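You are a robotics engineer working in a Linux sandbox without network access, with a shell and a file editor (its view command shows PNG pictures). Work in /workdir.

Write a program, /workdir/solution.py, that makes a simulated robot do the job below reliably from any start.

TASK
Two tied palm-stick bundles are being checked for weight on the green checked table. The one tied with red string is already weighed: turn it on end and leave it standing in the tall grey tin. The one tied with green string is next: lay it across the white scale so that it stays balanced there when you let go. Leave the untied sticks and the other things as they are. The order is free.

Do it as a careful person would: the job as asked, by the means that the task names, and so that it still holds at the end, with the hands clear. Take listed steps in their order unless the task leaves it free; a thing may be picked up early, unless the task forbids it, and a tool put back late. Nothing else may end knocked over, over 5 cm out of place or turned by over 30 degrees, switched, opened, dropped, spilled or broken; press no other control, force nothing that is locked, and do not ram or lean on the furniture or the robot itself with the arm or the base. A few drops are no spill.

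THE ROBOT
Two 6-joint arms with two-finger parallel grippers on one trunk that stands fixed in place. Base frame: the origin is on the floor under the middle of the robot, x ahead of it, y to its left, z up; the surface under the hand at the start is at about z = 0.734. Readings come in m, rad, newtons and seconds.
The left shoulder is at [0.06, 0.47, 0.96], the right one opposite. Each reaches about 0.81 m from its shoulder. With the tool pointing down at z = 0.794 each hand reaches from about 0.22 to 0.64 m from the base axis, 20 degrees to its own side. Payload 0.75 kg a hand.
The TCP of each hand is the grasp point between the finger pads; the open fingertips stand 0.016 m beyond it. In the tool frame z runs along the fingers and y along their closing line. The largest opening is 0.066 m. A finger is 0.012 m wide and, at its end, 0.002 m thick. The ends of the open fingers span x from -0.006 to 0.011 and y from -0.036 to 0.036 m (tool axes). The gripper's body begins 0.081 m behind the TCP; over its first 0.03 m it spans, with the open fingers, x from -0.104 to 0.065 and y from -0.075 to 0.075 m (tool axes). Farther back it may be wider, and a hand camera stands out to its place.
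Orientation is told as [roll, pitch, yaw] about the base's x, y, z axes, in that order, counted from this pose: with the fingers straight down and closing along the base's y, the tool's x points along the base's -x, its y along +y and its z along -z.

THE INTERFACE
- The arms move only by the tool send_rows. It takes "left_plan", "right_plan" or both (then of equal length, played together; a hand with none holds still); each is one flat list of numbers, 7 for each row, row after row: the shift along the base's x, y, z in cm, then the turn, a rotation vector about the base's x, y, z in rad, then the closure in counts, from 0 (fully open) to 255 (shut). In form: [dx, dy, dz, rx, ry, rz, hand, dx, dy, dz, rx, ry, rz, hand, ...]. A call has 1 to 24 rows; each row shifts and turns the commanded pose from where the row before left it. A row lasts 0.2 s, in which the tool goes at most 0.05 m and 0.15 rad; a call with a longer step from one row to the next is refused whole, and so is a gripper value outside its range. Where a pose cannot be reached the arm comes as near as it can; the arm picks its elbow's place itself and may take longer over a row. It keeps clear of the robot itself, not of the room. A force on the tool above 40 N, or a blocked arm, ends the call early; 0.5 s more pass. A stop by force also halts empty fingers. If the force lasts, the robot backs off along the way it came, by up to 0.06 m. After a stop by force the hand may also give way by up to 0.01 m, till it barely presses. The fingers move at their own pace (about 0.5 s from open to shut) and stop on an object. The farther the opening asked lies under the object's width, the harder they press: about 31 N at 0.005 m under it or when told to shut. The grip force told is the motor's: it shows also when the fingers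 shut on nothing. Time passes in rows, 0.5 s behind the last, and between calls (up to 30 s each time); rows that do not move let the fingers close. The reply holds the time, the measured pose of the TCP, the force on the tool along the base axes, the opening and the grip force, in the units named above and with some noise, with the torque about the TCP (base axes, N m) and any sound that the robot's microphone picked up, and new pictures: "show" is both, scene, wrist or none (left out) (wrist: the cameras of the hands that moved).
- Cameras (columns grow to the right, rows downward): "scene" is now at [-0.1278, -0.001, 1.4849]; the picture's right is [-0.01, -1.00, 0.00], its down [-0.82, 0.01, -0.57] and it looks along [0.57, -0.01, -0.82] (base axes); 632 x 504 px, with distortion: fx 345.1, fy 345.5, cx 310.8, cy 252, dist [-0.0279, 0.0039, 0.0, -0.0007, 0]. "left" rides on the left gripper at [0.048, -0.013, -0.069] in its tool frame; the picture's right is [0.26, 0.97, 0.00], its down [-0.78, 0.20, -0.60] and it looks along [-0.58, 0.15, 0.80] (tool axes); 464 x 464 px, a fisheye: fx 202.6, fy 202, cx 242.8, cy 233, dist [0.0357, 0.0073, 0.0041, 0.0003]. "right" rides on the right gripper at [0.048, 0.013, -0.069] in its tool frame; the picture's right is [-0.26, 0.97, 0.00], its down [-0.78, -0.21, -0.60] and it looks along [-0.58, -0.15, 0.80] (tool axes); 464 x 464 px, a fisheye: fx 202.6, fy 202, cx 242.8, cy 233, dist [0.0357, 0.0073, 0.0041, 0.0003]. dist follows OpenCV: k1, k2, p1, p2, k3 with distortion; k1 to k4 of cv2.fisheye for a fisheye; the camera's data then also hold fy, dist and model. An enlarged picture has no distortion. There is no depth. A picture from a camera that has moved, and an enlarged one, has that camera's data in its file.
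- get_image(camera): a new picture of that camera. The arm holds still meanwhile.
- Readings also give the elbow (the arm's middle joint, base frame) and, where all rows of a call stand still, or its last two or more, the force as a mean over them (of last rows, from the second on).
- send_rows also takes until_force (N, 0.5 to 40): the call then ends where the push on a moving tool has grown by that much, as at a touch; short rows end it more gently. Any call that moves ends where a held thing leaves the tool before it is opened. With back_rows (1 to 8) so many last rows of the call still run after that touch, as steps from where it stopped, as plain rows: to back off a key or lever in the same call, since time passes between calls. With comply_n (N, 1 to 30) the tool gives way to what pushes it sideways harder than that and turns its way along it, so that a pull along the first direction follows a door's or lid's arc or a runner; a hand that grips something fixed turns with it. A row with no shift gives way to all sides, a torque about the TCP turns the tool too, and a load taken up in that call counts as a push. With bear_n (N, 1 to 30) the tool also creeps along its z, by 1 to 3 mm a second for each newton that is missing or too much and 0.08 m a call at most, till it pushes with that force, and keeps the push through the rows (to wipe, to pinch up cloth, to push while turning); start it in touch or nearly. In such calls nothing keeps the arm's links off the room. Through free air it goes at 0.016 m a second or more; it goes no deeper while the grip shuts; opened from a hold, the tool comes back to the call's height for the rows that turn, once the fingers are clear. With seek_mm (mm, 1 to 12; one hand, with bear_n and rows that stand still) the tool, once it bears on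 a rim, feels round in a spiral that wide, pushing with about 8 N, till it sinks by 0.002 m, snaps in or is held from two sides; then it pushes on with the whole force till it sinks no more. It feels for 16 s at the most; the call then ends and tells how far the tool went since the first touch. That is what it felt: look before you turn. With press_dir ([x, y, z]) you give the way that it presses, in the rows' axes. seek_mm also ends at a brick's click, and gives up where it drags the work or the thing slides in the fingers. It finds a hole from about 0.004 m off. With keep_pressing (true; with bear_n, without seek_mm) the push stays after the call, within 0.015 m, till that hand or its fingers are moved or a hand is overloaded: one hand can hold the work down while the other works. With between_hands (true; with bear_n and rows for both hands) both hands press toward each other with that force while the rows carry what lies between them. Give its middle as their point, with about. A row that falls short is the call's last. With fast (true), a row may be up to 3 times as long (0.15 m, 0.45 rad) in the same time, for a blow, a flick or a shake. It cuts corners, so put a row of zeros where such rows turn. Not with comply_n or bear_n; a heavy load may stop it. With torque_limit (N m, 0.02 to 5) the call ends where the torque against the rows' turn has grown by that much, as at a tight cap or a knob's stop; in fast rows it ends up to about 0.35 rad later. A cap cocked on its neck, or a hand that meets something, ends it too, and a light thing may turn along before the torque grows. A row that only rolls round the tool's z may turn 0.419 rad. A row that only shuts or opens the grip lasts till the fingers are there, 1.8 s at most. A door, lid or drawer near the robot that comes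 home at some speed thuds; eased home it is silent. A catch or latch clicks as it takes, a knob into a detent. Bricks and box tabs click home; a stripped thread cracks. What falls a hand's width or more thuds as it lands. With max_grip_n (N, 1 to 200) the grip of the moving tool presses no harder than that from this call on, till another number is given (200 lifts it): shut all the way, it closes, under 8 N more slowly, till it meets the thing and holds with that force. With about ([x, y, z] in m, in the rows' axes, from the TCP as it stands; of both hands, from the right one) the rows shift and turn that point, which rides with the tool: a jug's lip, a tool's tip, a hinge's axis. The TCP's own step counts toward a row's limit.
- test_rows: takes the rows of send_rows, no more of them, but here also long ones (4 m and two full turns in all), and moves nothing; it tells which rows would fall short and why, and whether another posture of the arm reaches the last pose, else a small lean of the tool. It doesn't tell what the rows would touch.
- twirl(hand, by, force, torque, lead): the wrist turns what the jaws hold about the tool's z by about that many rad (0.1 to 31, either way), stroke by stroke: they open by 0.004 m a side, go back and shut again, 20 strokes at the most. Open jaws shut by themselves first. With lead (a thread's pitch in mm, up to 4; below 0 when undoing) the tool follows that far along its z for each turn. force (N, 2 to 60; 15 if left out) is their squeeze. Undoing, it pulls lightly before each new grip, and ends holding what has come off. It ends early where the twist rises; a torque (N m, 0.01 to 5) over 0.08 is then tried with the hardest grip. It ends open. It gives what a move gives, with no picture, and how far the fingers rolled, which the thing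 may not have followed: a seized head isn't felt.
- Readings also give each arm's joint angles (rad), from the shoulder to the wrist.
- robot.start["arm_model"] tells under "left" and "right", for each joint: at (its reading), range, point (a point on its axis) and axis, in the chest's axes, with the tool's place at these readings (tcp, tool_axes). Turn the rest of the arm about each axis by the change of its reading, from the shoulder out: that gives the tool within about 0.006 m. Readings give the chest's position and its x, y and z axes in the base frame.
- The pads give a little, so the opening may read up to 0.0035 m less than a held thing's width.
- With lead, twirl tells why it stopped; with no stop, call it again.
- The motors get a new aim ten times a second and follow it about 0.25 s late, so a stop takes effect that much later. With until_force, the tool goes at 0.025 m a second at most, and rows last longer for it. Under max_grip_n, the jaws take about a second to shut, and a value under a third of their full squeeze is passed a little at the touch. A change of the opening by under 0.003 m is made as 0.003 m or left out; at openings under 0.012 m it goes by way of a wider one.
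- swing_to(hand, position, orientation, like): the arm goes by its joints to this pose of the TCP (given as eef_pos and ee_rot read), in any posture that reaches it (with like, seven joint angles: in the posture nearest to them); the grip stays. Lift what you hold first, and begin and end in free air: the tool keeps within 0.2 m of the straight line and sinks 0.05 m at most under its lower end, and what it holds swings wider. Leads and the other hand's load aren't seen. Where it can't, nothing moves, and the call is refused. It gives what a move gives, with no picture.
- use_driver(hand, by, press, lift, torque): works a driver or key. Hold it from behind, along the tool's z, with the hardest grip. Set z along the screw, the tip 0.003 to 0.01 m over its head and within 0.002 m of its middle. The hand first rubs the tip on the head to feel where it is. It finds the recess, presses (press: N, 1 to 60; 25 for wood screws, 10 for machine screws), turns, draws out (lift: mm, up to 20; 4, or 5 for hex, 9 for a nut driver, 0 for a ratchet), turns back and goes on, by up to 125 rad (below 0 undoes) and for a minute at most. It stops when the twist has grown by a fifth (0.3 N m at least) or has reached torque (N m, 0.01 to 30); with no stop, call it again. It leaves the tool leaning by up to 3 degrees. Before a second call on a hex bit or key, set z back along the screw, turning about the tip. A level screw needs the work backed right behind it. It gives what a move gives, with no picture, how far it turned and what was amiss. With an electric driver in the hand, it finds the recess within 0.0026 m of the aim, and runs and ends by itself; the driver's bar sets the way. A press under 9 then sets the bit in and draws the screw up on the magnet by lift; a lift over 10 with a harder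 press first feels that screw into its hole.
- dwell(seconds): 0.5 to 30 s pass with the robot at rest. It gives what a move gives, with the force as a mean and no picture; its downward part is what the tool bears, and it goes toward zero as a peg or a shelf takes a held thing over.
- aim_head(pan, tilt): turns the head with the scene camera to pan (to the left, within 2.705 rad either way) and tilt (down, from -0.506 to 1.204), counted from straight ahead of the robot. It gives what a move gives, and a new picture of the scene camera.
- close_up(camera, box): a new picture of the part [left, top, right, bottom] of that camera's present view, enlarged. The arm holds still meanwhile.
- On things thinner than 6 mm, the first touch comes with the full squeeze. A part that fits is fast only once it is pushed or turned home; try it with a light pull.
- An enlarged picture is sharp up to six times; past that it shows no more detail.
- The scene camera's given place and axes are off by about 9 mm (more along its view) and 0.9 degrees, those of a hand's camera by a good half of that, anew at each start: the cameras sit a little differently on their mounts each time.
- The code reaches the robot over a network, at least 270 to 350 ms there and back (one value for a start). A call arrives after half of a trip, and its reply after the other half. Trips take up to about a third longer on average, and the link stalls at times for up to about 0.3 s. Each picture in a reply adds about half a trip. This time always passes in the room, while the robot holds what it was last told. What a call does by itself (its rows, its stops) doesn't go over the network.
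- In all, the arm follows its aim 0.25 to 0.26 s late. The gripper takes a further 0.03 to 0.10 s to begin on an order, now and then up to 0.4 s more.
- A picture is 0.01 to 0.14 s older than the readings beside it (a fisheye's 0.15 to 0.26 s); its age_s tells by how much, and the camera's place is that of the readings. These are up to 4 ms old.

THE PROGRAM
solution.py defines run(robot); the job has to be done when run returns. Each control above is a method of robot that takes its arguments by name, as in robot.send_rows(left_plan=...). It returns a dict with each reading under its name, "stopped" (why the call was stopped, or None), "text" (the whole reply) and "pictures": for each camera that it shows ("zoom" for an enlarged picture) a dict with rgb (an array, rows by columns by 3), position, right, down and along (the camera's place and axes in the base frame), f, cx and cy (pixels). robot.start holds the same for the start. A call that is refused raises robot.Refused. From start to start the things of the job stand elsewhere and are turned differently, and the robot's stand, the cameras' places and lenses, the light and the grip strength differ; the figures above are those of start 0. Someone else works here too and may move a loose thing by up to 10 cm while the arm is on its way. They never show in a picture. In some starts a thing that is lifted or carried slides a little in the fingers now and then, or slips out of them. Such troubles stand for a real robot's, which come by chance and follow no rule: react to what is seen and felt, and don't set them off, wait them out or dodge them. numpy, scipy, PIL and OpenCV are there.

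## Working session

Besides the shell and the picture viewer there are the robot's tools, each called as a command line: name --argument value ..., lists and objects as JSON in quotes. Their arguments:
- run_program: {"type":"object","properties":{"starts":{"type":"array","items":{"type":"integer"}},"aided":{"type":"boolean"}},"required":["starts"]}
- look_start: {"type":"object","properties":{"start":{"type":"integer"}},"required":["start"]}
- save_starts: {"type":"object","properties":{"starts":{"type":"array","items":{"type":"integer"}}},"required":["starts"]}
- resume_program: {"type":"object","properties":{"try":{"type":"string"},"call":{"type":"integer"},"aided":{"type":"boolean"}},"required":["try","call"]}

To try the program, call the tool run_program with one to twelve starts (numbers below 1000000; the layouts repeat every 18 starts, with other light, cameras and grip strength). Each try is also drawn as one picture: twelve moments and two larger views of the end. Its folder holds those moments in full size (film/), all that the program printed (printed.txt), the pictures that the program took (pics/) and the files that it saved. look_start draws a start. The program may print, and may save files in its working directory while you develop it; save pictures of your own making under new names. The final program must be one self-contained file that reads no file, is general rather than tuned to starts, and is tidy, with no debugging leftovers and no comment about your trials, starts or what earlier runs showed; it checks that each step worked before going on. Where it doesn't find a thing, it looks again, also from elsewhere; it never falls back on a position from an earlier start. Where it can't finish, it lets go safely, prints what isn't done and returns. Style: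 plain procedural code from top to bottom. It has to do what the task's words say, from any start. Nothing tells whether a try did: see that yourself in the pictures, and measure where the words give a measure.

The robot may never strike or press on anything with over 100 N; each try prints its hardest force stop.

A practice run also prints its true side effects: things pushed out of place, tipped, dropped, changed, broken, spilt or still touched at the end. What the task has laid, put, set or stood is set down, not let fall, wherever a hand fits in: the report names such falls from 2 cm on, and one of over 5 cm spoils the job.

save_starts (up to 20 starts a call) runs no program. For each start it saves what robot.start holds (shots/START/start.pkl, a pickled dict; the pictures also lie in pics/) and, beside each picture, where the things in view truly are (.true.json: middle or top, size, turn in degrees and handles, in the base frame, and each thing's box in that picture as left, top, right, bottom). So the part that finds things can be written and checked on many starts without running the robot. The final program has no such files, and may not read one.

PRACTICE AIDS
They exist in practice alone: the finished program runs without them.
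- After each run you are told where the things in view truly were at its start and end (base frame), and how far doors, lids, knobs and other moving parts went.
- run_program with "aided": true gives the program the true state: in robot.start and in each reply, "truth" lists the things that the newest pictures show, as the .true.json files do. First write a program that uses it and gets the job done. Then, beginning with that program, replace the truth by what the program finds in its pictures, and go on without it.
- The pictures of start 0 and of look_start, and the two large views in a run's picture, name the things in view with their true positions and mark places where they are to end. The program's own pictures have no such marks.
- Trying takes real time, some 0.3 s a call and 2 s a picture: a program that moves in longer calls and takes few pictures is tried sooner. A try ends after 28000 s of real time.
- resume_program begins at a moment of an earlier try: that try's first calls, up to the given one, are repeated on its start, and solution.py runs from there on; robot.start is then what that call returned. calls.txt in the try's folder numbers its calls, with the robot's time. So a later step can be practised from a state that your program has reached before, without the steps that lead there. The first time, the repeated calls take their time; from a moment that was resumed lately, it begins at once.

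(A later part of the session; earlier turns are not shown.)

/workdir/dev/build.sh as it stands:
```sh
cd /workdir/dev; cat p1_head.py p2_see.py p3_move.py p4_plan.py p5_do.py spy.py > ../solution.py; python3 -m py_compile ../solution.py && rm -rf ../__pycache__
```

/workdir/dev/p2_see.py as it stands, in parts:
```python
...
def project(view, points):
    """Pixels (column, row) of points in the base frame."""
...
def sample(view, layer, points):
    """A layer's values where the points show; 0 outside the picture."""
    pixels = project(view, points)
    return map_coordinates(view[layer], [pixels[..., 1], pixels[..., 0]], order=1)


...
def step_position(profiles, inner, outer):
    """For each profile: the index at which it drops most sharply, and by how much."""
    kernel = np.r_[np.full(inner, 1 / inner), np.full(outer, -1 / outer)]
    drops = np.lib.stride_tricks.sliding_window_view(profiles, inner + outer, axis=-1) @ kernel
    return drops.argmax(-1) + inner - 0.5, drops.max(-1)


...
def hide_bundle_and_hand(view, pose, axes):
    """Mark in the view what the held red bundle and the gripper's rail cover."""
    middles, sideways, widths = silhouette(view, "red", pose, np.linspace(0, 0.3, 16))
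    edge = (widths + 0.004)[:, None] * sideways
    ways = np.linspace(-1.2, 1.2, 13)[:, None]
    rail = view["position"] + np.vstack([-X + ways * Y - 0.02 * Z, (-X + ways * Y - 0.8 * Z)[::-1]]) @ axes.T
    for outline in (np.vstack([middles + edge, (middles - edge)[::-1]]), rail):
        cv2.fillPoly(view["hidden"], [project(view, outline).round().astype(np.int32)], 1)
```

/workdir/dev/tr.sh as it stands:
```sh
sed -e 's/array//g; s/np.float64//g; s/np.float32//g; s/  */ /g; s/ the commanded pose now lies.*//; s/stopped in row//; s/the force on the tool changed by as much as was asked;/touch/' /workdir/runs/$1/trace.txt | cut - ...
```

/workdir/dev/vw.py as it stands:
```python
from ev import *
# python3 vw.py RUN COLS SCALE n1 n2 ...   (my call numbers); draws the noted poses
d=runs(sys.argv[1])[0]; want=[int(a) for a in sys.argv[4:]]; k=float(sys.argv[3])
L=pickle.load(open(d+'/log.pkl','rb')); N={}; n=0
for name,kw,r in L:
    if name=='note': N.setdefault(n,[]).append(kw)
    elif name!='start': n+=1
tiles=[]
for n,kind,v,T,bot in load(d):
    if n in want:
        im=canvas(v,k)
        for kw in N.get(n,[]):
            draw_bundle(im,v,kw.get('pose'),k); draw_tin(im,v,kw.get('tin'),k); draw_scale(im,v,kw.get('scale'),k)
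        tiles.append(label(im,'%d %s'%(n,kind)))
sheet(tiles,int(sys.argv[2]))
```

```bash
cd /workdir; ls runs | tail -20; sh dev/tr.sh 009_start12 170 | head -70
```

```text
002_start0
003_start0
004_start1
004_start4
005_start1
005_start11
005_start2
005_start4
005_start5
005_start6
006_start0
007_start3
008_start1
008_start15
008_start3
009_start12
009_start2
009_start4
009_start6
 #1 left t 1.3 to [0.25 0.09 1.12] err [ 3 -2 -7] [1.1 0.4 0. ] F [ 10 -18 11] w 0.066 q [1.1 0.3 0.98 0. 1.89 1.1 ]
 #2 left t 4.6 to [0.251 0.234 1.117] err [-1 -2 8] [-0. 3.2 0.2] F [ 8 -11 6] w 0.066 q [ 0.89 -0.14 1.51 0.01 1.8 -0.68]
 #3 left t 7.8 to [0.25 0.38 1.12] err [1 3 4] [-0.6 1.7 0. ] F [ 8 -5 7] w 0.066 q [ 0.41 -0.46 1.8 0.02 1.82 -2.73]
 #4 right t 8.8 to [ 0.23 -0.123 1.13 ] err [ 4 4 -8] [-0.7 0.3 -0.1] F [10 18 10] w 0.066 q [1.11 0.16 1.16 0. 1.84 1.11]
 #5 right t 12.1 to [ 0.232 -0.224 1.126] err [-2 0 7] [-0.1 2.3 0.2] F [ 8 12 8] w 0.066 q [ 0.96 -0.16 1.51 0.01 1.82 -0.61]
 #6 right t 15.2 to [ 0.23 -0.33 1.13] err [ 1 -2 3] [ 0.1 1.9 -0.3] F [8 8 9] w 0.066 q [ 0.66 -0.41 1.73 0.02 1.84 -2.47]
#8 survey head s(([ 0.516, -0.074, 0.758]), 0) t[ 0.4787 -0.2392 0.9298] r(([ 0.331, -0.073, 0.775]), 2) g(([0.288, 0.1 , 0.757]), 9) sFalse [1.23 0.99 0. ]
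#8 lay red right [0.2451 0.4887 0.0822] [-0.0297 -0.0025 0.0048]
 #9 right t 20.1 to [ 0.23 -0.071 1.13 ] err [-4 -7 -4] [-0.6 -0.2 0.1] F [ -3 -15 -8] w 0.066 q [ 1.38 0.09 1.32 -0.46 1.55 -1.8 ]
 #10 right t 22.4 to [ 0.492 -0.071 0.988] err [-3 2 0] [-0.1 0.1 0.5] F [-15 -18 -3] w 0.066 q [ 0.85 0.56 1.06 -0.33 1.13 -2.22]
#11 sight (([ 0.5764, -0.0711, 0.7749]), (-4.2), ([ 0.0008, -0.0993, -0.0002]))
 #12 right t 24.4 to [ 0.532 -0.075 0.888] err [-2 1 -1] [ 0.2 -0. -0.2] F [-11 -10 2] w 0.066 q [ 0.8 0.76 1.06 -0.39 0.97 -2.08]
#13 sight (([ 0.5775, -0.0654, 0.7752]), (-4.7), ([-0.0043, -0.0082, -0.0001]))
 #14 right t 26.3 to [ 0.559 -0.069 0.823] err [ 0 -1 0] [0.2 0.1 0. ] F [-20 -20 3] w 0.066 q [ 0.77 0.94 0.94 -0.39 0.91 -2.08]
#15 sight (([ 0.5768, -0.062 , 0.7753]), (-5.1), ([ 0.0025, -0.0073, -0.0004]))
#15 off 0.0041
#16 off 0.0028
 #17 right t 29.4 to [ 0.577 -0.062 0.79 ] err [-3 3 2] F [-23 -22 4] w 0.066 q [ 0.77 1.08 0.76 -0.39 0.94 -2.11]
 #18 right t 32.6 to [ 0.577 -0.062 0.778] err [-1 3 -3] F [-14 -13 9] w 0.066 q [ 0.77 1.12 0.75 -0.39 0.91 -2.09]
#19 held 0.0513 [0.2438 0.0031 0.0024]
 TRUE red-tied stick bundle [0.574, -0.054, 0.775] -90.0 1 [0.755, 0.795]
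 #20 right t 35.8 to [ 0.576 -0.059 0.833] err [ -7 -7 -43] F [ -1 0 -10] w 0.0513 q [ 0.76 1.09 0.74 -0.36 1. -2.13]
 #21 right t 37.2 to [ 0.576 -0.059 0.833] err [ 5 5 11] F [-5 -6 -7] w 0.0513 q [ 0.76 1.13 0.48 -0.33 1.19 -2.21]
#22 scale (([ 0.52 , -0.058, 0.758]), -3) 0.0513
 #23 right t 39.3 to [ 0.466 -0.063 0.858] err [ 2 -4 2] [-0.6 0.3 -0.4] F [15 19 -6] w 0.0513 q [ 0.9 0.66 1.34 -0.48 0.85 -1.91]
#24 scale (([ 0.572, -0.05 , 0.758]), 0) 0.0513
 #25 right t 41.1 to [ 0.526 -0.056 0.838] err [-4 4 21] [ 1.9 -1.2 0.2] F [-16 -17 0] w 0.0513 q [ 0.83 0.79 1.11 -0.4 0.84 -2.09]
 #26 right t 42.1 to [ 0.526 -0.056 0.838] err [1 1 1] [ 0.2 -0.1 0.3] F [-18 -18 1] w 0.0513 q [ 0.82 0.84 1.07 -0.39 0.86 -2.11]
#27 scale (([ 0.524, -0.062, 0.758]), -3) 0.0513
 #28 right t 44.1 to [ 0.488 -0.066 0.813] err [ 2 -6 -23] [-2. 1.5 -0.2] F [16 19 -9] w 0.0513 q [ 0.86 0.83 1.27 -0.49 0.77 -1.91]
 #29 right t 45.5 to [ 0.488 -0.066 0.813] err [ 1 0 -1] [ 0. -0.1 -0.1] F [16 19 -8] w 0.0513 q [ 0.87 0.78 1.29 -0.5 0.76 -1.89]
 #30 right t 46.9 to [ 0.502 -0.064 0.79 ] err [-2 4 24] F [-14 -15 3] w 0.0513 q [ 0.86 0.8 1.25 -0.5 0.74 -1.89]
 #31 right t 48.3 to [ 0.502 -0.064 0.79 ] err [3 4 6] F [3 4 5] w 0.0513 q [ 0.85 0.84 1.25 -0.53 0.69 -1.87]
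 #32 right t 51.5 to [ 0.502 -0.064 0.778] err [ 4 4 -2] F [-6 -6 10] w 0.0513 q [ 0.85 0.88 1.25 -0.56 0.65 -1.83]
 #34 right t 54.4 to [ 0.489 -0.064 0.822] err [ -1 -10 -30] F [14 15 -9] w 0.066 q [ 0.86 0.79 1.36 -0.55 0.68 -1.83]
 #35 right t 55.8 to [ 0.489 -0.064 0.822] err [-2 -3 -6] F [ 0 -2 -8] w 0.066 q [ 0.87 0.76 1.3 -0.5 0.76 -1.89]
 #36 right t 57.6 to [ 0.427 -0.064 0.977] err [8 7 4] F [ 2 0 -9] w 0.066 q [ 0.97 0.48 1.23 -0.42 1.12 -1.98]
 #37 right t 59.8 to [ 0.23 -0.057 1.13 ] err [-3 7 8] [-0.3 -1.1 0.4] F [ 0 2 -8] w 0.066 q [ 1.41 0.22 1.11 -0.51 1.65 -1.76]
 #38 right t 62.2 to [ 0.23 -0.33 1.13] err [ 2 0 19] [ 1.6 -0.2 -1.4] F [9 7 8] w 0.066 q [ 0.67 -0.42 1.68 0.02 1.86 -2.44]
#40 survey head s(([ 0.516, -0.074, 0.758]), 0) t[ 0.4786 -0.2392 0.9299] r(([ 0.256, -0.09 , 0.775]), 3) g(([0.288, 0.1 , 0.757]), 9) sFalse [1.21 0.99 0. ]
#40 stand [0.2528 0.1332 0.0275]
 #41 right t 67.3 to [ 0.23 -0.078 1.13 ] err [-3 -7 -2] [ 0.2 0.4 -0.2] F [ -5 -17 -12] w 0.066 q [ 1.21 0.19 1.1 -0.11 1.77 -2. ]
 #42 right t 69.6 to [ 0.424 -0.078 0.986] err [-5 1 0] [-0.5 0.1 -0.1] F [-16 -18 -6] w 0.066 q [ 0.86 0.57 0.99 -0.08 1.48 -2.33]
#43 sight (([ 0.5114, -0.083 , 0.7748]), (-0.4), ([ 0.0039, -0.06 , -0.0003]))
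 #44 right t 71.5 to [ 0.467 -0.084 0.886] err [2 3 4] [ 0.8 -0.7 0.4] F [4 3 5] w 0.066 q [ 0.78 0.72 1.04 -0.08 1.25 -2.33]
#45 sight (([ 0.5099, -0.0742, 0.7746]), (-0.4), ([ 0.0056, 0.0012, -0.0006]))
 #46 right t 73.2 to [ 0.492 -0.075 0.821] err [-6 -3 -6] [-0.5 0.8 -0.1] F [-18 -17 2] w 0.066 q [ 0.77 0.9 0.97 -0.08 1.18 -2.34]
 #47 right t 74.2 to [ 0.492 -0.075 0.821] err [ 2 0 -1] [ 0.3 -0.2 -0.1] F [-20 -20 1] w 0.066 q [ 0.76 0.91 0.93 -0.08 1.18 -2.35]
#48 sight (([ 0.507 , -0.069 , 0.7741]), (-0.7), ([ 0.0069, -0.0053, -0.001 ]))
#48 off 0.0044
#49 off 0.0016
 #50 right t 77.4 to [ 0.507 -0.069 0.788] err [-3 1 1] F [-21 -18 4] w 0.066 q [ 0.76 1.02 0.82 -0.08 1.19 -2.35]
 #51 right t 80.6 to [ 0.507 -0.069 0.776] err [1 3 0] F [-8 -6 8] w 0.066 q [ 0.76 1.04 0.82 -0.08 1.15 -2.35]
#52 held 0.0513 [0.2537 0.003 0.0006]
 TRUE red-tied stick bundle [0.501, -0.061, 0.774] -87.0 1 [0.754, 0.794]
 #53 right t 83.8 to [ 0.488 -0.067 0.826] err [ 0 -6 -30] F [22 21 -8] w 0.0513 q [ 0.78 0.96 0.92 -0.08 1.18 -2.33]
 #54 right t 85.0 to [ 0.488 -0.067 0.826] err [-3 -2 -6] F [ 0 -1 -11] w 0.0513 q [ 0.78 0.95 0.86 -0.08 1.27 -2.33]
#55 follow [280.0312 394.2422] [287.0224 394.3621] 0.0513
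 TRUE red-tied stick bundle [0.477, -0.064, 0.818] -87.0 2 [0.794, 0.841]
 TRUE tall stick tin [0.479, -0.217, 0.835] -29.0 0 [0.74, 0.93]
#55 slid -0.0004 [-0.2 -2.1] pitch 8.1
 #56 right t 87.3 to [ 0.428 -0.067 0.976] err [6 5 2] F [ 1 -1 -10] w 0.0513 q [ 0.86 0.72 0.76 -0.08 1.6 -2.28]
 #57 right t 90.8 to [ 0.41 -0.169 1.249] err [ 4 18 16] [-2.9 -0.4 3.1] F [ 8 16 1] w 0.0503 q [ 1.13 0.13 1.59 -1.92 1.4 -1.4 ]
 #58 right t 91.8 to [ 0.41 -0.169 1.249] err [1 0 2] [-0.4 -0.4 0. ] F [ 8 17 0] w 0.0503 q [ 1.13 0.12 1.64 -1.9 1.47 -1.34]
#59 follow [288.5968 388.9271] [279.6465 393.2284] 0.0503
 TRUE red-tied stick bundle [0.41, -0.166, 1.246] -105.0 96 [1.001, 1.491]
 TRUE tall stick tin [0.479, -0.217, 0.835] -29.0 0 [0.74, 0.93]
#59 slid 0.0003 [-1.2 2.7] pitch 7.0
#59 tin [ 0.4997 -0.2046 0.9349] 0.6595466431789797
 #60 right t 93.8 to [ 0.461 -0.205 1.245] err [ 1 -3 -1] [ 0.6 0.4 -0.6] F [10 17 0] w 0.05 q [ 0.97 0.1 1.67 -1.9 1.33 -1.23]
```

```bash
cd /workdir; cat dev/t12.py; cat dev/t9.py; cat vw.py
```

```text
from ev import *
tiles=[]; show=set(sys.argv[2].split(','))
for d in runs(*sys.argv[1].split(',')):
    L=pickle.load(open(d+'/log.pkl','rb')); N={}; n=0; k=0
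    for name,kw,r in L:
        if name=='note':
            if kw['tag']=='follow': N[n]=kw['pose']
        elif name!='start': n+=1
    for n,kind,v,T,bot in load(d):
        if n in N and k<10:
            k+=1; tool=tool_pose(bot['reply'],'right'); grip=compose(inverse(N[n]),tool)[0][0]
            t0=time.time(); p=refit_by_tie(v,N[n],grip); key='%s:%d'%(d.split('start')[1],n)
            out='%7s tie %.2f'%(key,v['dev_tie'])
            if p is None: p=N[n]
            else: out+=' s %.3f%+.3f piv %4.1f yaw %4.1f true s %.3f'%(grip,v['dev_move'][0],*(v['dev_move'][1:]/DEG),0.2415+(tool[0]-T['red-tied stick bundle']['centre'])@p[1][:,0])
            out+=' th %2.0f'%(np.arcsin(tool[1][:,2]@p[1][:,0])/DEG); tin=None
            if p[1][2,0]>0.8:
                hide_bundle_and_hand(v,p,tool[1]); true=np.r_[T['tall stick tin']['centre'][:2],RIM_Z]
                out+=' butt %s'%((p[0]-true)*100).round().astype(int)
                for ls in (0.6,0.3):
                    tin=find_tin(v,true+[0.01,0.01,0],0.14,ls); out+=' | %.2f %s'%(v['dev_tin'],None if tin is None else ((tin-true)*1000).round().astype(int))
            print(out)
            if key in show:
                v['rgb']=v['rgb'].copy(); v['rgb'][...,2]=np.minimum(255,v['rgb'][...,2]+60*v['hidden']); im=canvas(v,1.5); draw_tin(im,v,tin,1.5)
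                tiles.append(label(im[400:,230:630].copy(),key))
if tiles: sheet(tiles,4)
from ev import *
for s in (0,1,4,10,12):
  for dx,dy in ((0,0),(0.012,0.012),(-0.012,-0.012)):
    T=cam.truth(s); y0=T['bundle scale pan']['top'][1]; tin=np.array(T['tall stick tin']['centre']); tin[2]=RIM_Z; o=np.array([dx,dy,0])
    th=dict(scale=(np.array([0.52,y0,PAN_Z])+o,np.eye(3)),tin=tin+o)
    red=true_pose(T,'red'); red=(red[0]+o,red[1])
    f=lambda g:'%.3f %3.0f %3.0f'%(g[0],g[1]/DEG,g[2]/DEG)
    g,c=plan_standing(red,th); out=f'{s:2d} y0 {y0:5.2f} {dx:6.3f} | {f(g)} {(strain("right",red,g,th)*1000).round()} cost {c:.1f}'
    h,g,sp=plan_laying(red,th,True); g2,c2=plan_standing(on_scale(th['scale'],sp),th)
    print(out,f' RELAY {h} {f(g)} spot {sp[0]:.3f} {sp[1]:.3f} {sp[2]/DEG:.0f} max {th["dev_fit"].fun[6:16].max()*2:.0f} then {f(g2)} {(strain("right",on_scale(th["scale"],sp),g2,th)*1000).round()} cost {c2:.1f}')cat: vw.py: No such file or directory
```

```bash
cd /workdir; sh dev/tr.sh 009_start12 150 | sed -n 70,125p; cat dev/ev.py; cat dev/vw.py
```

```text
 #60 right t 93.8 to [ 0.461 -0.205 1.245] err [ 1 -3 -1] [ 0.6 0.4 -0.6] F [10 17 0] w 0.05 q [ 0.97 0.1 1.67 -1.9 1.33 -1.23]
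#61 follow [287.1465 388.3779] [288.6762 389.5952] 0.05
 TRUE red-tied stick bundle [0.461, -0.206, 1.242] -104.0 94 [0.999, 1.485]
 TRUE tall stick tin [0.479, -0.217, 0.835] -29.0 0 [0.74, 0.93]
#61 slid -0.0002 [-0.5 -0.4] pitch 6.5
#61 tin -0.06 [ 0.5009 -0.2048 0.9366] 0.89 [0.0004 0.0031 0.002 ] up [0. 0.]
 #62 right t 95.6 to [ 0.462 -0.205 1.212] err [-3 -7 12] [ 1.4 -0.6 0.1] F [4 5 4] w 0.0496 q [ 0.97 0.1 1.75 -1.92 1.35 -1.14]
 #63 right t 96.7 to [ 0.462 -0.205 1.212] err [-1 -3 3] [ 0.4 -0.4 0. ] F [1 0 4] w 0.0496 q [ 0.97 0.12 1.75 -1.93 1.35 -1.14]
#64 follow [287.2222 387.0705] [287.7708 388.1108] 0.0496
 TRUE red-tied stick bundle [0.46, -0.206, 1.212] -104.0 94 [0.969, 1.455]
 TRUE tall stick tin [0.479, -0.217, 0.835] -29.0 0 [0.74, 0.93]
#64 slid -0.0001 [-0.4 -0.2] pitch 6.1
#64 tin -0.025 [ 0.4997 -0.2052 0.9394] 0.78 [-0.0002 0.0025 -0.0007] up [0. 0.]
 #65 right t 98.5 to [ 0.46 -0.205 1.16 ] err [1 0 2] [-0.1 -0.3 -0.5] F [2 1 4] w 0.0496 q [ 0.97 0.19 1.84 -1.95 1.41 -1. ]
#66 follow [286.8943 387.4515] [287.1605 386.7517] 0.0496
 TRUE red-tied stick bundle [0.461, -0.206, 1.157] -105.0 93 [0.914, 1.401]
 TRUE tall stick tin [0.479, -0.217, 0.835] -29.0 0 [0.74, 0.93]
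#66 slid 0.0 [ 0.2 -0.1] pitch 6.3
#66 tin 0.03 [ 0.4965 -0.2055 0.944 ] 0.8 [-0.0042 -0.0003 0.0026] up [-3.1 -0.5]
 #67 right t 100.6 to [ 0.449 -0.207 1.094] err [ 0 -1 0] [-0. 0.2 0.2] F [2 2 5] w 0.0496 q [ 0.99 0.3 1.97 -2. 1.54 -0.76]
#68 follow [287.4227 384.0675] [286.661 387.4127] 0.0496
 TRUE red-tied stick bundle [0.447, -0.211, 1.095] -105.0 96 [0.852, 1.337]
 TRUE tall stick tin [0.479, -0.217, 0.835] -29.0 0 [0.74, 0.93]
#68 slid -0.0001 [-1.1 0.3] pitch 5.2
#68 tin 0.1 [ 0.4919 -0.2061 0.9473] 0.78 [-0.0048 0.0001 0.0034] up [-3.4 -0.5]
 #69 right t 102.5 to [ 0.446 -0.207 1.048] err [0 1 0] [-0.4 -0.5 0.2] F [3 0 5] w 0.049 q [ 1. 0.41 2. -1.99 1.61 -0.63]
#70 follow None [287.5328 384.0073] 0.049
 TRUE red-tied stick bundle [0.444, -0.211, 1.049] -105.0 95 [0.807, 1.292]
 TRUE tall stick tin [0.479, -0.217, 0.835] -29.0 0 [0.74, 0.93]
 #71 right t 105.7 to [ 0.446 -0.206 1.243] err [ 3 7 -22] F [ 0 1 -10] w 0.0483 q [ 1. 0.12 1.75 -1.95 1.38 -1.18]
 #72 right t 106.9 to [ 0.446 -0.206 1.243] err [0 2 0] F [ -1 1 -10] w 0.0483 q [ 1. 0.08 1.73 -1.93 1.35 -1.24]
 #73 right t 110.4 to [ 0.428 -0.067 0.976] err [ -8 -11 16] [-1.3 -0.7 -2.9] F [-17 -19 -9] w 0.0483 q [ 0.87 0.56 0.98 -0.12 1.49 -2.21]
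 #74 right t 111.5 to [ 0.428 -0.067 0.976] err [-1 0 -2] [-0.4 0.6 -0.2] F [-18 -19 -7] w 0.0483 q [ 0.86 0.62 0.95 -0.09 1.46 -2.26]
 #75 right t 114.1 to [ 0.494 -0.067 0.811] err [-2 0 0] [-0.1 0.5 -0. ] F [-20 -18 1] w 0.0483 q [ 0.78 0.94 0.91 -0.08 1.17 -2.33]
 #76 right t 115.5 to [ 0.508 -0.066 0.788] err [-1 0 -1] F [-23 -20 3] w 0.0483 q [ 0.76 1.03 0.81 -0.08 1.18 -2.35]
 #77 right t 118.8 to [ 0.508 -0.066 0.776] err [2 2 0] F [-3 -1 8] w 0.0483 q [ 0.76 1.05 0.81 -0.08 1.14 -2.35]
 #79 right t 121.6 to [ 0.492 -0.064 0.821] err [ 0 -7 -28] F [22 20 -7] w 0.066 q [ 0.77 0.96 0.92 -0.08 1.15 -2.34]
 #80 right t 122.8 to [ 0.492 -0.064 0.821] err [-3 -2 -6] F [-1 -1 -9] w 0.066 q [ 0.78 0.95 0.86 -0.08 1.24 -2.34]
 #81 right t 124.6 to [ 0.43 -0.064 0.976] err [9 7 2] F [ 0 -1 -8] w 0.066 q [ 0.86 0.73 0.73 -0.08 1.59 -2.29]
 #82 right t 126.8 to [ 0.23 -0.057 1.13 ] err [ 1 8 11] [-0.1 -1.3 0.2] F [ 0 -2 -9] w 0.066 q [ 1.24 0.39 0.76 -0.14 1.93 -1.95]
 #83 right t 129.3 to [ 0.23 -0.33 1.13] err [-1 -1 20] [ 2. -0.6 -0.3] F [7 7 8] w 0.066 q [ 0.67 -0.44 1.69 0.02 1.86 -2.46]
 #84 right t 130.3 to [ 0.23 -0.33 1.13] err [ 0 -4 2] [ 0.2 0.3 -0.5] F [8 4 9] w 0.066 q [ 0.67 -0.44 1.76 0. 1.82 -2.46]
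#86 survey head s(([ 0.516, -0.074, 0.758]), 0) t[ 0.4789 -0.2393 0.9297] r(([ 0.282, -0.084, 0.775]), 2) g(([0.288, 0.1 , 0.757]), 9) sFalse [1.23 0.
#86 stand [0.251 0.2357 0.0509]
 #87 right t 135.0 to [ 0.23 -0.08 1.13] err [-3 -6 -5] [-0.4 -0.1 0.3] F [ -4 -16 -13] w 0.066 q [ 1.26 0.14 1.19 -0.21 1.68 -1.95]
 #88 right t 137.3 to [ 0.449 -0.08 0.987] err [-6 3 0] [-0.6 0.2 0.2] F [-16 -18 -5] w 0.066 q [ 0.85 0.56 1.01 -0.14 1.38 -2.3 ]
#89 sight (([ 0.5353, -0.08 , 0.7749]), (-1.6), ([ 0.0024, -0.0545, -0.0003]))
 #90 right t 139.2 to [ 0.491 -0.082 0.887] err [3 2 5] [ 0.7 -0.3 0.3] F [2 4 6] w 0.066 q [ 0.78 0.74 1.02 -0.14 1.17 -2.3 ]
#91 sight (([ 0.5351, -0.0724, 0.7748]), (-1.8), ([-0.0014, -0.0023, -0.0006]))
 #92 right t 140.8 to [ 0.517 -0.075 0.822] err [-4 -4 -6] [-0.3 0.6 -0.4] F [-19 -18 2] w 0.066 q [ 0.76 0.91 0.95 -0.15 1.09 -2.29]
 #93 right t 141.9 to [ 0.517 -0.075 0.822] err [ 1 0 -1] [-0. -0.2 -0. ] F [-15 -14 2] w 0.066 q [ 0.76 0.92 0.92 -0.15 1.1 -2.3 ]
#94 sight (([ 0.5313, -0.0676, 0.7744]), (-2.2), ([ 0.0004, -0.007 , -0.0009]))
#94 off 0.0042
#95 off 0.0013
 #96 right t 145.0 to [ 0.531 -0.068 0.789] err [-3 3 0] F [-22 -20 3] w 0.066 q [ 0.76 1.04 0.8 -0.15 1.1 -2.3 ]
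 #97 right t 148.2 to [ 0.531 -0.068 0.777] err [ 0 5 -1] F [-10 -9 8] w 0.066 q [ 0.76 1.06 0.8 -0.15 1.06 -2.29]
import pickle, glob, time, sys, cam
exec(''.join(open('/workdir/dev/'+f).read() for f in sorted(glob.glob1('/workdir/dev','p[0-9]_*.py'))))
np.set_printoptions(precision=3,suppress=True,linewidth=220)
def load(d):
    """yields (call number, kind, view, last reply, truth so far, bot)"""
    L=pickle.load(open(d+'/log.pkl','rb'))
    class R: start=L[0][2]
    bot=set_up(R); T={}; n=0
    for name,kw,r in L:
        if name=='note': continue
        if name!='start': n+=1
        for t in r.get('truth',[]): T[t['name']]=t
        if 'left_eef_pos' in r: bot['reply']=r
        if name=='close_up':
            p=r['pictures']['zoom']; yield n,'scene',make_view(p,colour_cast(p)),dict(T),bot
        elif name=='get_image' and kw['camera']!='scene':
            h=kw['camera']; p=r['pictures'][h]
            yield n,h,make_view(dict(p,position=p['position']+tool_pose(bot['reply'],h)[1]@bot['camera'][h]),bot['cast'][h]),dict(T),bot
def true_pose(T,colour):
    t=T['red-tied stick bundle' if colour=='red' else 'tied stick bundle']; F=turn((t['yaw']+90)*DEG*Z)
    return np.array(t['centre'])-0.2415*F[:,0],F
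def line(im,v,pts,k,col):
    cv2.polylines(im,[(((project(v,pts)+.5)*k-.5)*16).clip(-1e6,1e6).astype(np.int32)],False,col,1,cv2.LINE_AA,4)
def canvas(v,k): return cv2.resize(v['rgb'],None,fx=k,fy=k,interpolation=cv2.INTER_CUBIC if k>=1 else cv2.INTER_AREA)
def draw_bundle(im,v,pose,k,c='red',dots=True):
    if pose is None: return
    m,sw,w=silhouette(v,c,pose,np.arange(0,0.48,0.01))
    for sd in (-1,1): line(im,v,m+sd*w[:,None]*sw,k,(0,255,255))
    if dots and 'dev' in v:
        for uv in project(v,v['dev']['edges']): cv2.circle(im,tuple(((uv+.5)*k).astype(int)),1,(255,0,255),-1)
        cv2.circle(im,tuple(((v['dev']['tie']+.5)*k).astype(int)),2,(0,0,255),-1)
def draw_tin(im,v,c,k):
    if c is not None: a=np.linspace(0,2*np.pi,60); line(im,v,c+TIN_RADIUS*np.c_[np.cos(a),np.sin(a),0*a],k,(255,255,0))
def draw_scale(im,v,sc,k):
    if sc is None: return
    c=np.array([[1,1],[1,-1],[-1,-1],[-1,1],[1,1]])*SCALE_HALF; pts=np.vstack([np.linspace(a,b,10) for a,b in zip(c,c[1:])])
    line(im,v,sc[0]+np.c_[pts,0*pts[:,0]]@sc[1].T,k,(255,0,0))
def sheet(tiles,cols,out='/tmp/a.png'):
    H=max(t.shape[0] for t in tiles); W=max(t.shape[1] for t in tiles)
    tiles=[np.pad(t,((0,H-t.shape[0]),(0,W-t.shape[1]),(0,0))) for t in tiles]; tiles+=[0*tiles[0]]*(-len(tiles)%cols)
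    cam.save(out,np.vstack([np.hstack(tiles[i:i+cols]) for i in range(0,len(tiles),cols)]))
def label(im,s): cv2.putText(im,s,(4,14),0,0.5,(255,255,0),1); return im
def runs(*pre): return [d for p in pre for d in sorted(glob.glob(f'/workdir/runs/{p}*'))]
from ev import *
# python3 vw.py RUN COLS SCALE n1 n2 ...   (my call numbers); draws the noted poses
d=runs(sys.argv[1])[0]; want=[int(a) for a in sys.argv[4:]]; k=float(sys.argv[3])
L=pickle.load(open(d+'/log.pkl','rb')); N={}; n=0
for name,kw,r in L:
    if name=='note': N.setdefault(n,[]).append(kw)
    elif name!='start': n+=1
tiles=[]
for n,kind,v,T,bot in load(d):
    if n in want:
        im=canvas(v,k)
        for kw in N.get(n,[]):
            draw_bundle(im,v,kw.get('pose'),k); draw_tin(im,v,kw.get('tin'),k); draw_scale(im,v,kw.get('scale'),k)
        tiles.append(label(im,'%d %s'%(n,kind)))
sheet(tiles,int(sys.argv[2]))
```

```bash
cd /workdir/dev; python3 - <<'EOF'
s=open('p2_see.py').read()
old=s[s.index('    ways = np.linspace(-1.2, 1.2, 13)'):]
new='''    dips = np.r_[np.arange(0.15, -0.25, -0.005), -0.8]
    rays = view["position"] + (np.linspace(-1.2, 1.2, 25)[:, None, None] * Y + dips[:, None] * Z - X) @ axes.T
    top = int(step_position(sample(view, "light", rays).mean(0), 4, 8)[0]) - 2
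    view["dev_rail"] = dips[top]  # dev
    for outline in (np.vstack([middles + edge, (middles - edge)[::-1]]), np.vstack([rays[:, top], rays[::-1, -1]])):
        cv2.fillPoly(view["hidden"], [project(view, outline).round().astype(np.int32)], 1)
'''
open('p2_see.py','w').write(s.replace(old,new))
t=open('t12.py').read()
t=t.replace("out+=' butt %s'%","out+=' rail %.3f'%v['dev_rail']+' butt %s'%").replace("(0.6,0.3)","(0.55,0.25)")
open('t12.py','w').write(t)
EOF
python3 t12.py 009,008,006 12:59,12:64,12:68,12:70,4:87,2:29,2:31,6:29
```

```text
  12:55 tie 0.76 s 0.254+0.000 piv -1.4 yaw  0.9 true s 0.249 th  7
  12:59 tie 0.83 s 0.253-0.004 piv -0.9 yaw  2.7 true s 0.246 th  7 rail -0.145 butt [-3  3  8] | 0.97 [21 13  4] | 0.97 [21 13  4]
  12:61 tie 0.84 s 0.254+0.005 piv -1.0 yaw -0.6 true s 0.244 th  6 rail -0.140 butt [3 1 6] | 0.99 [23 13  2] | 0.99 [23 13  2]
  12:64 tie 0.87 s 0.253-0.004 piv  0.3 yaw -0.2 true s 0.244 th  7 rail -0.140 butt [2 1 4] | 0.99 [23 12  5] | 0.99 [23 12  5]
  12:66 tie 0.82 s 0.253-0.008 piv  1.1 yaw  0.0 true s 0.247 th  7 rail -0.140 butt [ 2  1 -1] | 0.99 [20 11  6] | 0.99 [20 11  6]
  12:68 tie 0.82 s 0.253-0.014 piv  0.5 yaw  0.2 true s 0.240 th  7 rail -0.140 butt [ 2  1 -7] | 1.00 [15 11 11] | 1.00 [15 11 11]
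  12:70 tie 0.16 th  5 rail -0.140 butt [  2   1 -13] | 0.92 [12  9  8] | 0.94 [ 37  24 -14]
 12:101 tie 0.76 s 0.251+0.005 piv -2.1 yaw  0.7 true s 0.245 th 12
 12:105 tie 0.86 s 0.251-0.001 piv  0.1 yaw  0.7 true s 0.248 th 14 rail -0.140 butt [-3  4  8] | 0.94 [23 15  5] | 0.94 [23 15  5]
 12:107 tie 0.84 s 0.251+0.006 piv -0.1 yaw -0.6 true s 0.248 th 13 rail -0.145 butt [-10   1   7] | 0.38 None | 0.92 [38 20 -5]
   2:25 tie 0.88 s 0.252+0.008 piv  0.1 yaw -0.3 true s 0.241 th 16
   2:29 tie 0.91 s 0.253+0.007 piv -1.9 yaw  0.1 true s 0.226 th 15 rail -0.140 butt [-4  6  7] | 0.39 None | 0.40 None
   2:31 tie 0.91 s 0.252-0.000 piv  0.2 yaw -0.2 true s 0.226 th 16 rail -0.140 butt [-12   3   6] | 0.53 None | 0.99 [-30  11  -1]
   2:33 tie 0.88 s 0.253+0.003 piv -1.3 yaw -0.3 true s 0.225 th 15 rail -0.140 butt [-3 -1  6] | 0.58 None | 0.58 None
   2:59 tie 0.89 s 0.248+0.002 piv  1.3 yaw -0.3 true s 0.235 th 18
   2:63 tie 0.86 s 0.248+0.005 piv -3.0 yaw  0.1 true s 0.222 th 16 rail -0.140 butt [-4  6  7] | 0.46 None | 0.50 None
   2:65 tie 0.91 s 0.248+0.003 piv -0.1 yaw  0.1 true s 0.222 th 16 rail -0.140 butt [-13   3   6] | 0.52 None | 0.98 [-31  11  -1]
   2:67 tie 0.88 s 0.248+0.004 piv -1.3 yaw -1.0 true s 0.222 th 16 rail -0.135 butt [-3  1  6] | 0.60 [-24  10  -1] | 0.60 [-24  10  -1]
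   4:55 tie 0.98 s 0.235+0.003 piv  4.6 yaw  2.3 true s 0.228 th 21
   4:83 tie 0.95 s 0.236+0.004 piv  1.4 yaw  0.6 true s 0.229 th 17
   4:87 tie 0.92 s 0.236+0.007 piv -0.4 yaw -0.1 true s 0.220 th 18 rail -0.075 butt [-1  6  8] | 0.57 None | 0.43 None
   4:90 tie 0.97 s 0.237+0.003 piv -1.0 yaw -0.1 true s 0.220 th 18 rail -0.075 butt [-8  2  7] | 0.79 [ -5  14 -12] | 0.86 [ -4  14 -12]
   4:93 tie 0.95 s 0.237+0.008 piv -1.3 yaw -1.0 true s 0.221 th 17 rail -0.075 butt [2 0 7] | 0.29 None | 0.19 None
  4:121 tie 0.98 s 0.238+0.002 piv  1.8 yaw  0.5 true s 0.230 th 18
  4:125 tie 0.90 s 0.238+0.009 piv  0.8 yaw  0.8 true s 0.223 th 19 rail -0.140 butt [-2  6  7] | 0.39 None | 0.37 None
  4:128 tie 1.00 s 0.239+0.003 piv -0.3 yaw -0.2 true s 0.220 th 20 rail -0.075 butt [-9  2  7] | 0.68 [-8 17 -4] | 0.79 [-6 16 -8]
  4:131 tie 0.93 s 0.239+0.005 piv -0.8 yaw -1.0 true s 0.221 th 19 rail -0.140 butt [2 0 7] | 0.29 None | 0.29 None
  4:161 tie 0.99 s 0.236+0.003 piv  1.4 yaw -0.1 true s 0.228 th 18
   6:57 tie 0.77 s 0.258+0.001 piv -5.2 yaw  0.5 true s 0.266 th  6
   6:83 tie 0.75 s 0.256+0.005 piv -6.2 yaw  0.1 true s 0.266 th  5
  6:109 tie 0.73 s 0.255+0.002 piv -6.5 yaw  0.2 true s 0.267 th  4
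  6:136 tie 0.74 s 0.256-0.001 piv -5.8 yaw  0.5 true s 0.267 th  5
  6:165 tie 0.78 s 0.253-0.002 piv -6.1 yaw  0.5 true s 0.263 th  4
  6:192 tie 0.75 s 0.254+0.001 piv -5.7 yaw  0.6 true s 0.265 th  5
  6:218 tie 0.74 s 0.255+0.005 piv -5.7 yaw  0.6 true s 0.265 th  6
   0:18 tie 1.00 s 0.222-0.001 piv 10.9 yaw  2.6 true s 0.203 th 22
   0:22 tie 0.52 s 0.227-0.004 piv 10.0 yaw  3.9 true s 0.203 th 30 rail -0.095 butt [-6  6  9] | 0.57 None | 0.99 [-5 18  1]
   0:25 tie 0.52 s 0.218-0.002 piv  2.8 yaw -1.0 true s 0.203 th 32 rail -0.090 butt [10  5  7] | 0.32 None | 0.44 None
   0:48 tie 0.92 s 0.226+0.001 piv -0.6 yaw -0.2 true s 0.218 th 10
   0:51 tie 0.95 s 0.226+0.002 piv  0.8 yaw  0.9 true s 0.220 th 11 rail -0.085 butt [-2  6  9] | 0.91 [-4 17 -1] | 0.91 [-4 17 -1]
   0:53 tie 0.90 s 0.226+0.005 piv  0.9 yaw  0.6 true s 0.221 th 12 rail -0.090 butt [-1  1  6] | 0.98 [-6 17 -1] | 0.98 [-6 17 -1]
   0:56 tie 0.94 s 0.227-0.002 piv  0.3 yaw  0.2 true s 0.219 th 12 rail -0.090 butt [-1  2  3] | 0.99 [-7 16  0] | 0.99 [-7 16  0]
   0:58 tie 0.98 s 0.227-0.007 piv  0.9 yaw  0.4 true s 0.218 th 13 rail -0.090 butt [-2  2 -2] | 0.99 [-8 15  0] | 0.99 [-8 15  0]
   0:60 tie 0.94 s 0.227-0.002 piv -0.4 yaw -0.1 true s 0.217 th 11 rail -0.090 butt [ -2   2 -10] | 1.00 [-9 13 -1] | 1.00 [-9 13 -1]
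   0:81 tie 0.00 th  1
```

View /tmp/a.png

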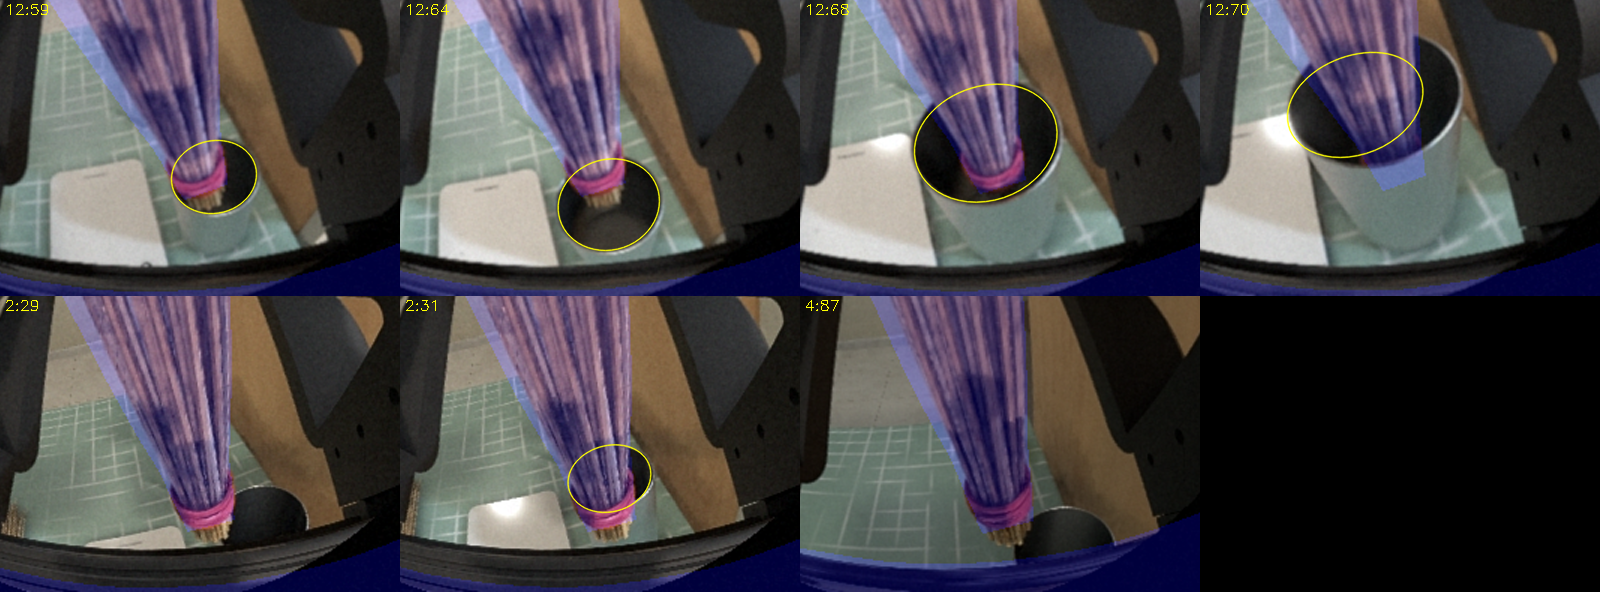

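```bash
cd /workdir/dev; sed -i 's/step_position(sample(view, "light", rays).mean(0), 4, 8)\[0\]) - 2/step_position(np.exp(sample(view, "light", rays)).mean(0), 4, 8)[0]) - 2/' p2_see.py; python3 t12.py 009,006 12:59,12:64,12:68,12:70,4:87,2:29,2:33,4:93 | grep rail
```

```text
  12:59 tie 0.83 s 0.253-0.004 piv -0.9 yaw  2.7 true s 0.246 th  7 rail -0.055 butt [-3  3  8] | 0.97 [21 13  4] | 0.97 [21 13  4]
  12:61 tie 0.84 s 0.254+0.005 piv -1.0 yaw -0.6 true s 0.244 th  6 rail -0.055 butt [3 1 6] | 0.99 [22 13  2] | 0.99 [22 13  2]
  12:64 tie 0.87 s 0.253-0.004 piv  0.3 yaw -0.2 true s 0.244 th  7 rail -0.055 butt [2 1 4] | 0.99 [23 12  5] | 0.99 [23 12  5]
  12:66 tie 0.82 s 0.253-0.008 piv  1.1 yaw  0.0 true s 0.247 th  7 rail -0.055 butt [ 2  1 -1] | 0.99 [20 11  6] | 0.99 [20 11  6]
  12:68 tie 0.82 s 0.253-0.014 piv  0.5 yaw  0.2 true s 0.240 th  7 rail -0.050 butt [ 2  1 -7] | 1.00 [15 11 11] | 1.00 [15 11 11]
  12:70 tie 0.16 th  5 rail -0.055 butt [  2   1 -13] | 0.92 [12  9  8] | 0.94 [ 37  24 -14]
 12:105 tie 0.86 s 0.251-0.001 piv  0.1 yaw  0.7 true s 0.248 th 14 rail -0.050 butt [-3  4  8] | 0.94 [23 15  5] | 0.94 [23 15  5]
 12:107 tie 0.84 s 0.251+0.006 piv -0.1 yaw -0.6 true s 0.248 th 13 rail -0.055 butt [-10   1   7] | 0.38 None | 0.92 [38 20 -5]
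   2:29 tie 0.91 s 0.253+0.007 piv -1.9 yaw  0.1 true s 0.226 th 15 rail -0.010 butt [-4  6  7] | 0.56 None | 0.84 [-33  18   6]
   2:31 tie 0.91 s 0.252-0.000 piv  0.2 yaw -0.2 true s 0.226 th 16 rail -0.015 butt [-12   3   6] | 0.53 None | 0.99 [-30  11  -1]
   2:33 tie 0.88 s 0.253+0.003 piv -1.3 yaw -0.3 true s 0.225 th 15 rail -0.010 butt [-3 -1  6] | 0.40 None | 0.88 [-17   7  -8]
   2:63 tie 0.86 s 0.248+0.005 piv -3.0 yaw  0.1 true s 0.222 th 16 rail -0.010 butt [-4  6  7] | 0.53 None | 0.81 [-31  14   1]
   2:65 tie 0.91 s 0.248+0.003 piv -0.1 yaw  0.1 true s 0.222 th 16 rail -0.015 butt [-13   3   6] | 0.52 None | 0.98 [-31  11  -1]
   2:67 tie 0.88 s 0.248+0.004 piv -1.3 yaw -1.0 true s 0.222 th 16 rail -0.005 butt [-3  1  6] | 0.46 None | 0.97 [-22   9  -2]
   4:87 tie 0.92 s 0.236+0.007 piv -0.4 yaw -0.1 true s 0.220 th 18 rail -0.075 butt [-1  6  8] | 0.57 None | 0.43 None
   4:90 tie 0.97 s 0.237+0.003 piv -1.0 yaw -0.1 true s 0.220 th 18 rail -0.075 butt [-8  2  7] | 0.79 [ -5  14 -12] | 0.86 [ -4  14 -12]
   4:93 tie 0.95 s 0.237+0.008 piv -1.3 yaw -1.0 true s 0.221 th 17 rail -0.075 butt [2 0 7] | 0.29 None | 0.19 None
  4:125 tie 0.90 s 0.238+0.009 piv  0.8 yaw  0.8 true s 0.223 th 19 rail -0.075 butt [-2  6  7] | 0.47 None | 0.57 None
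  4:128 tie 1.00 s 0.239+0.003 piv -0.3 yaw -0.2 true s 0.220 th 20 rail -0.070 butt [-9  2  7] | 0.68 [-8 17 -4] | 0.79 [-6 16 -8]
  4:131 tie 0.93 s 0.239+0.005 piv -0.8 yaw -1.0 true s 0.221 th 19 rail -0.070 butt [2 0 7] | 0.19 None | 0.29 None
   0:22 tie 0.52 s 0.227-0.004 piv 10.0 yaw  3.9 true s 0.203 th 30 rail -0.090 butt [-6  6  9] | 0.57 None | 0.99 [-5 18  1]
   0:25 tie 0.52 s 0.218-0.002 piv  2.8 yaw -1.0 true s 0.203 th 32 rail -0.090 butt [10  5  7] | 0.32 None | 0.44 None
   0:51 tie 0.95 s 0.226+0.002 piv  0.8 yaw  0.9 true s 0.220 th 11 rail -0.085 butt [-2  6  9] | 0.91 [-4 17 -1] | 0.91 [-4 17 -1]
   0:53 tie 0.90 s 0.226+0.005 piv  0.9 yaw  0.6 true s 0.221 th 12 rail -0.090 butt [-1  1  6] | 0.98 [-6 17 -1] | 0.98 [-6 17 -1]
   0:56 tie 0.94 s 0.227-0.002 piv  0.3 yaw  0.2 true s 0.219 th 12 rail -0.090 butt [-1  2  3] | 0.99 [-7 16  0] | 0.99 [-7 16  0]
   0:58 tie 0.98 s 0.227-0.007 piv  0.9 yaw  0.4 true s 0.218 th 13 rail -0.090 butt [-2  2 -2] | 0.99 [-8 15  0] | 0.99 [-8 15  0]
   0:60 tie 0.94 s 0.227-0.002 piv -0.4 yaw -0.1 true s 0.217 th 11 rail -0.090 butt [ -2   2 -10] | 1.00 [-9 13 -1] | 1.00 [-9 13 -1]
```

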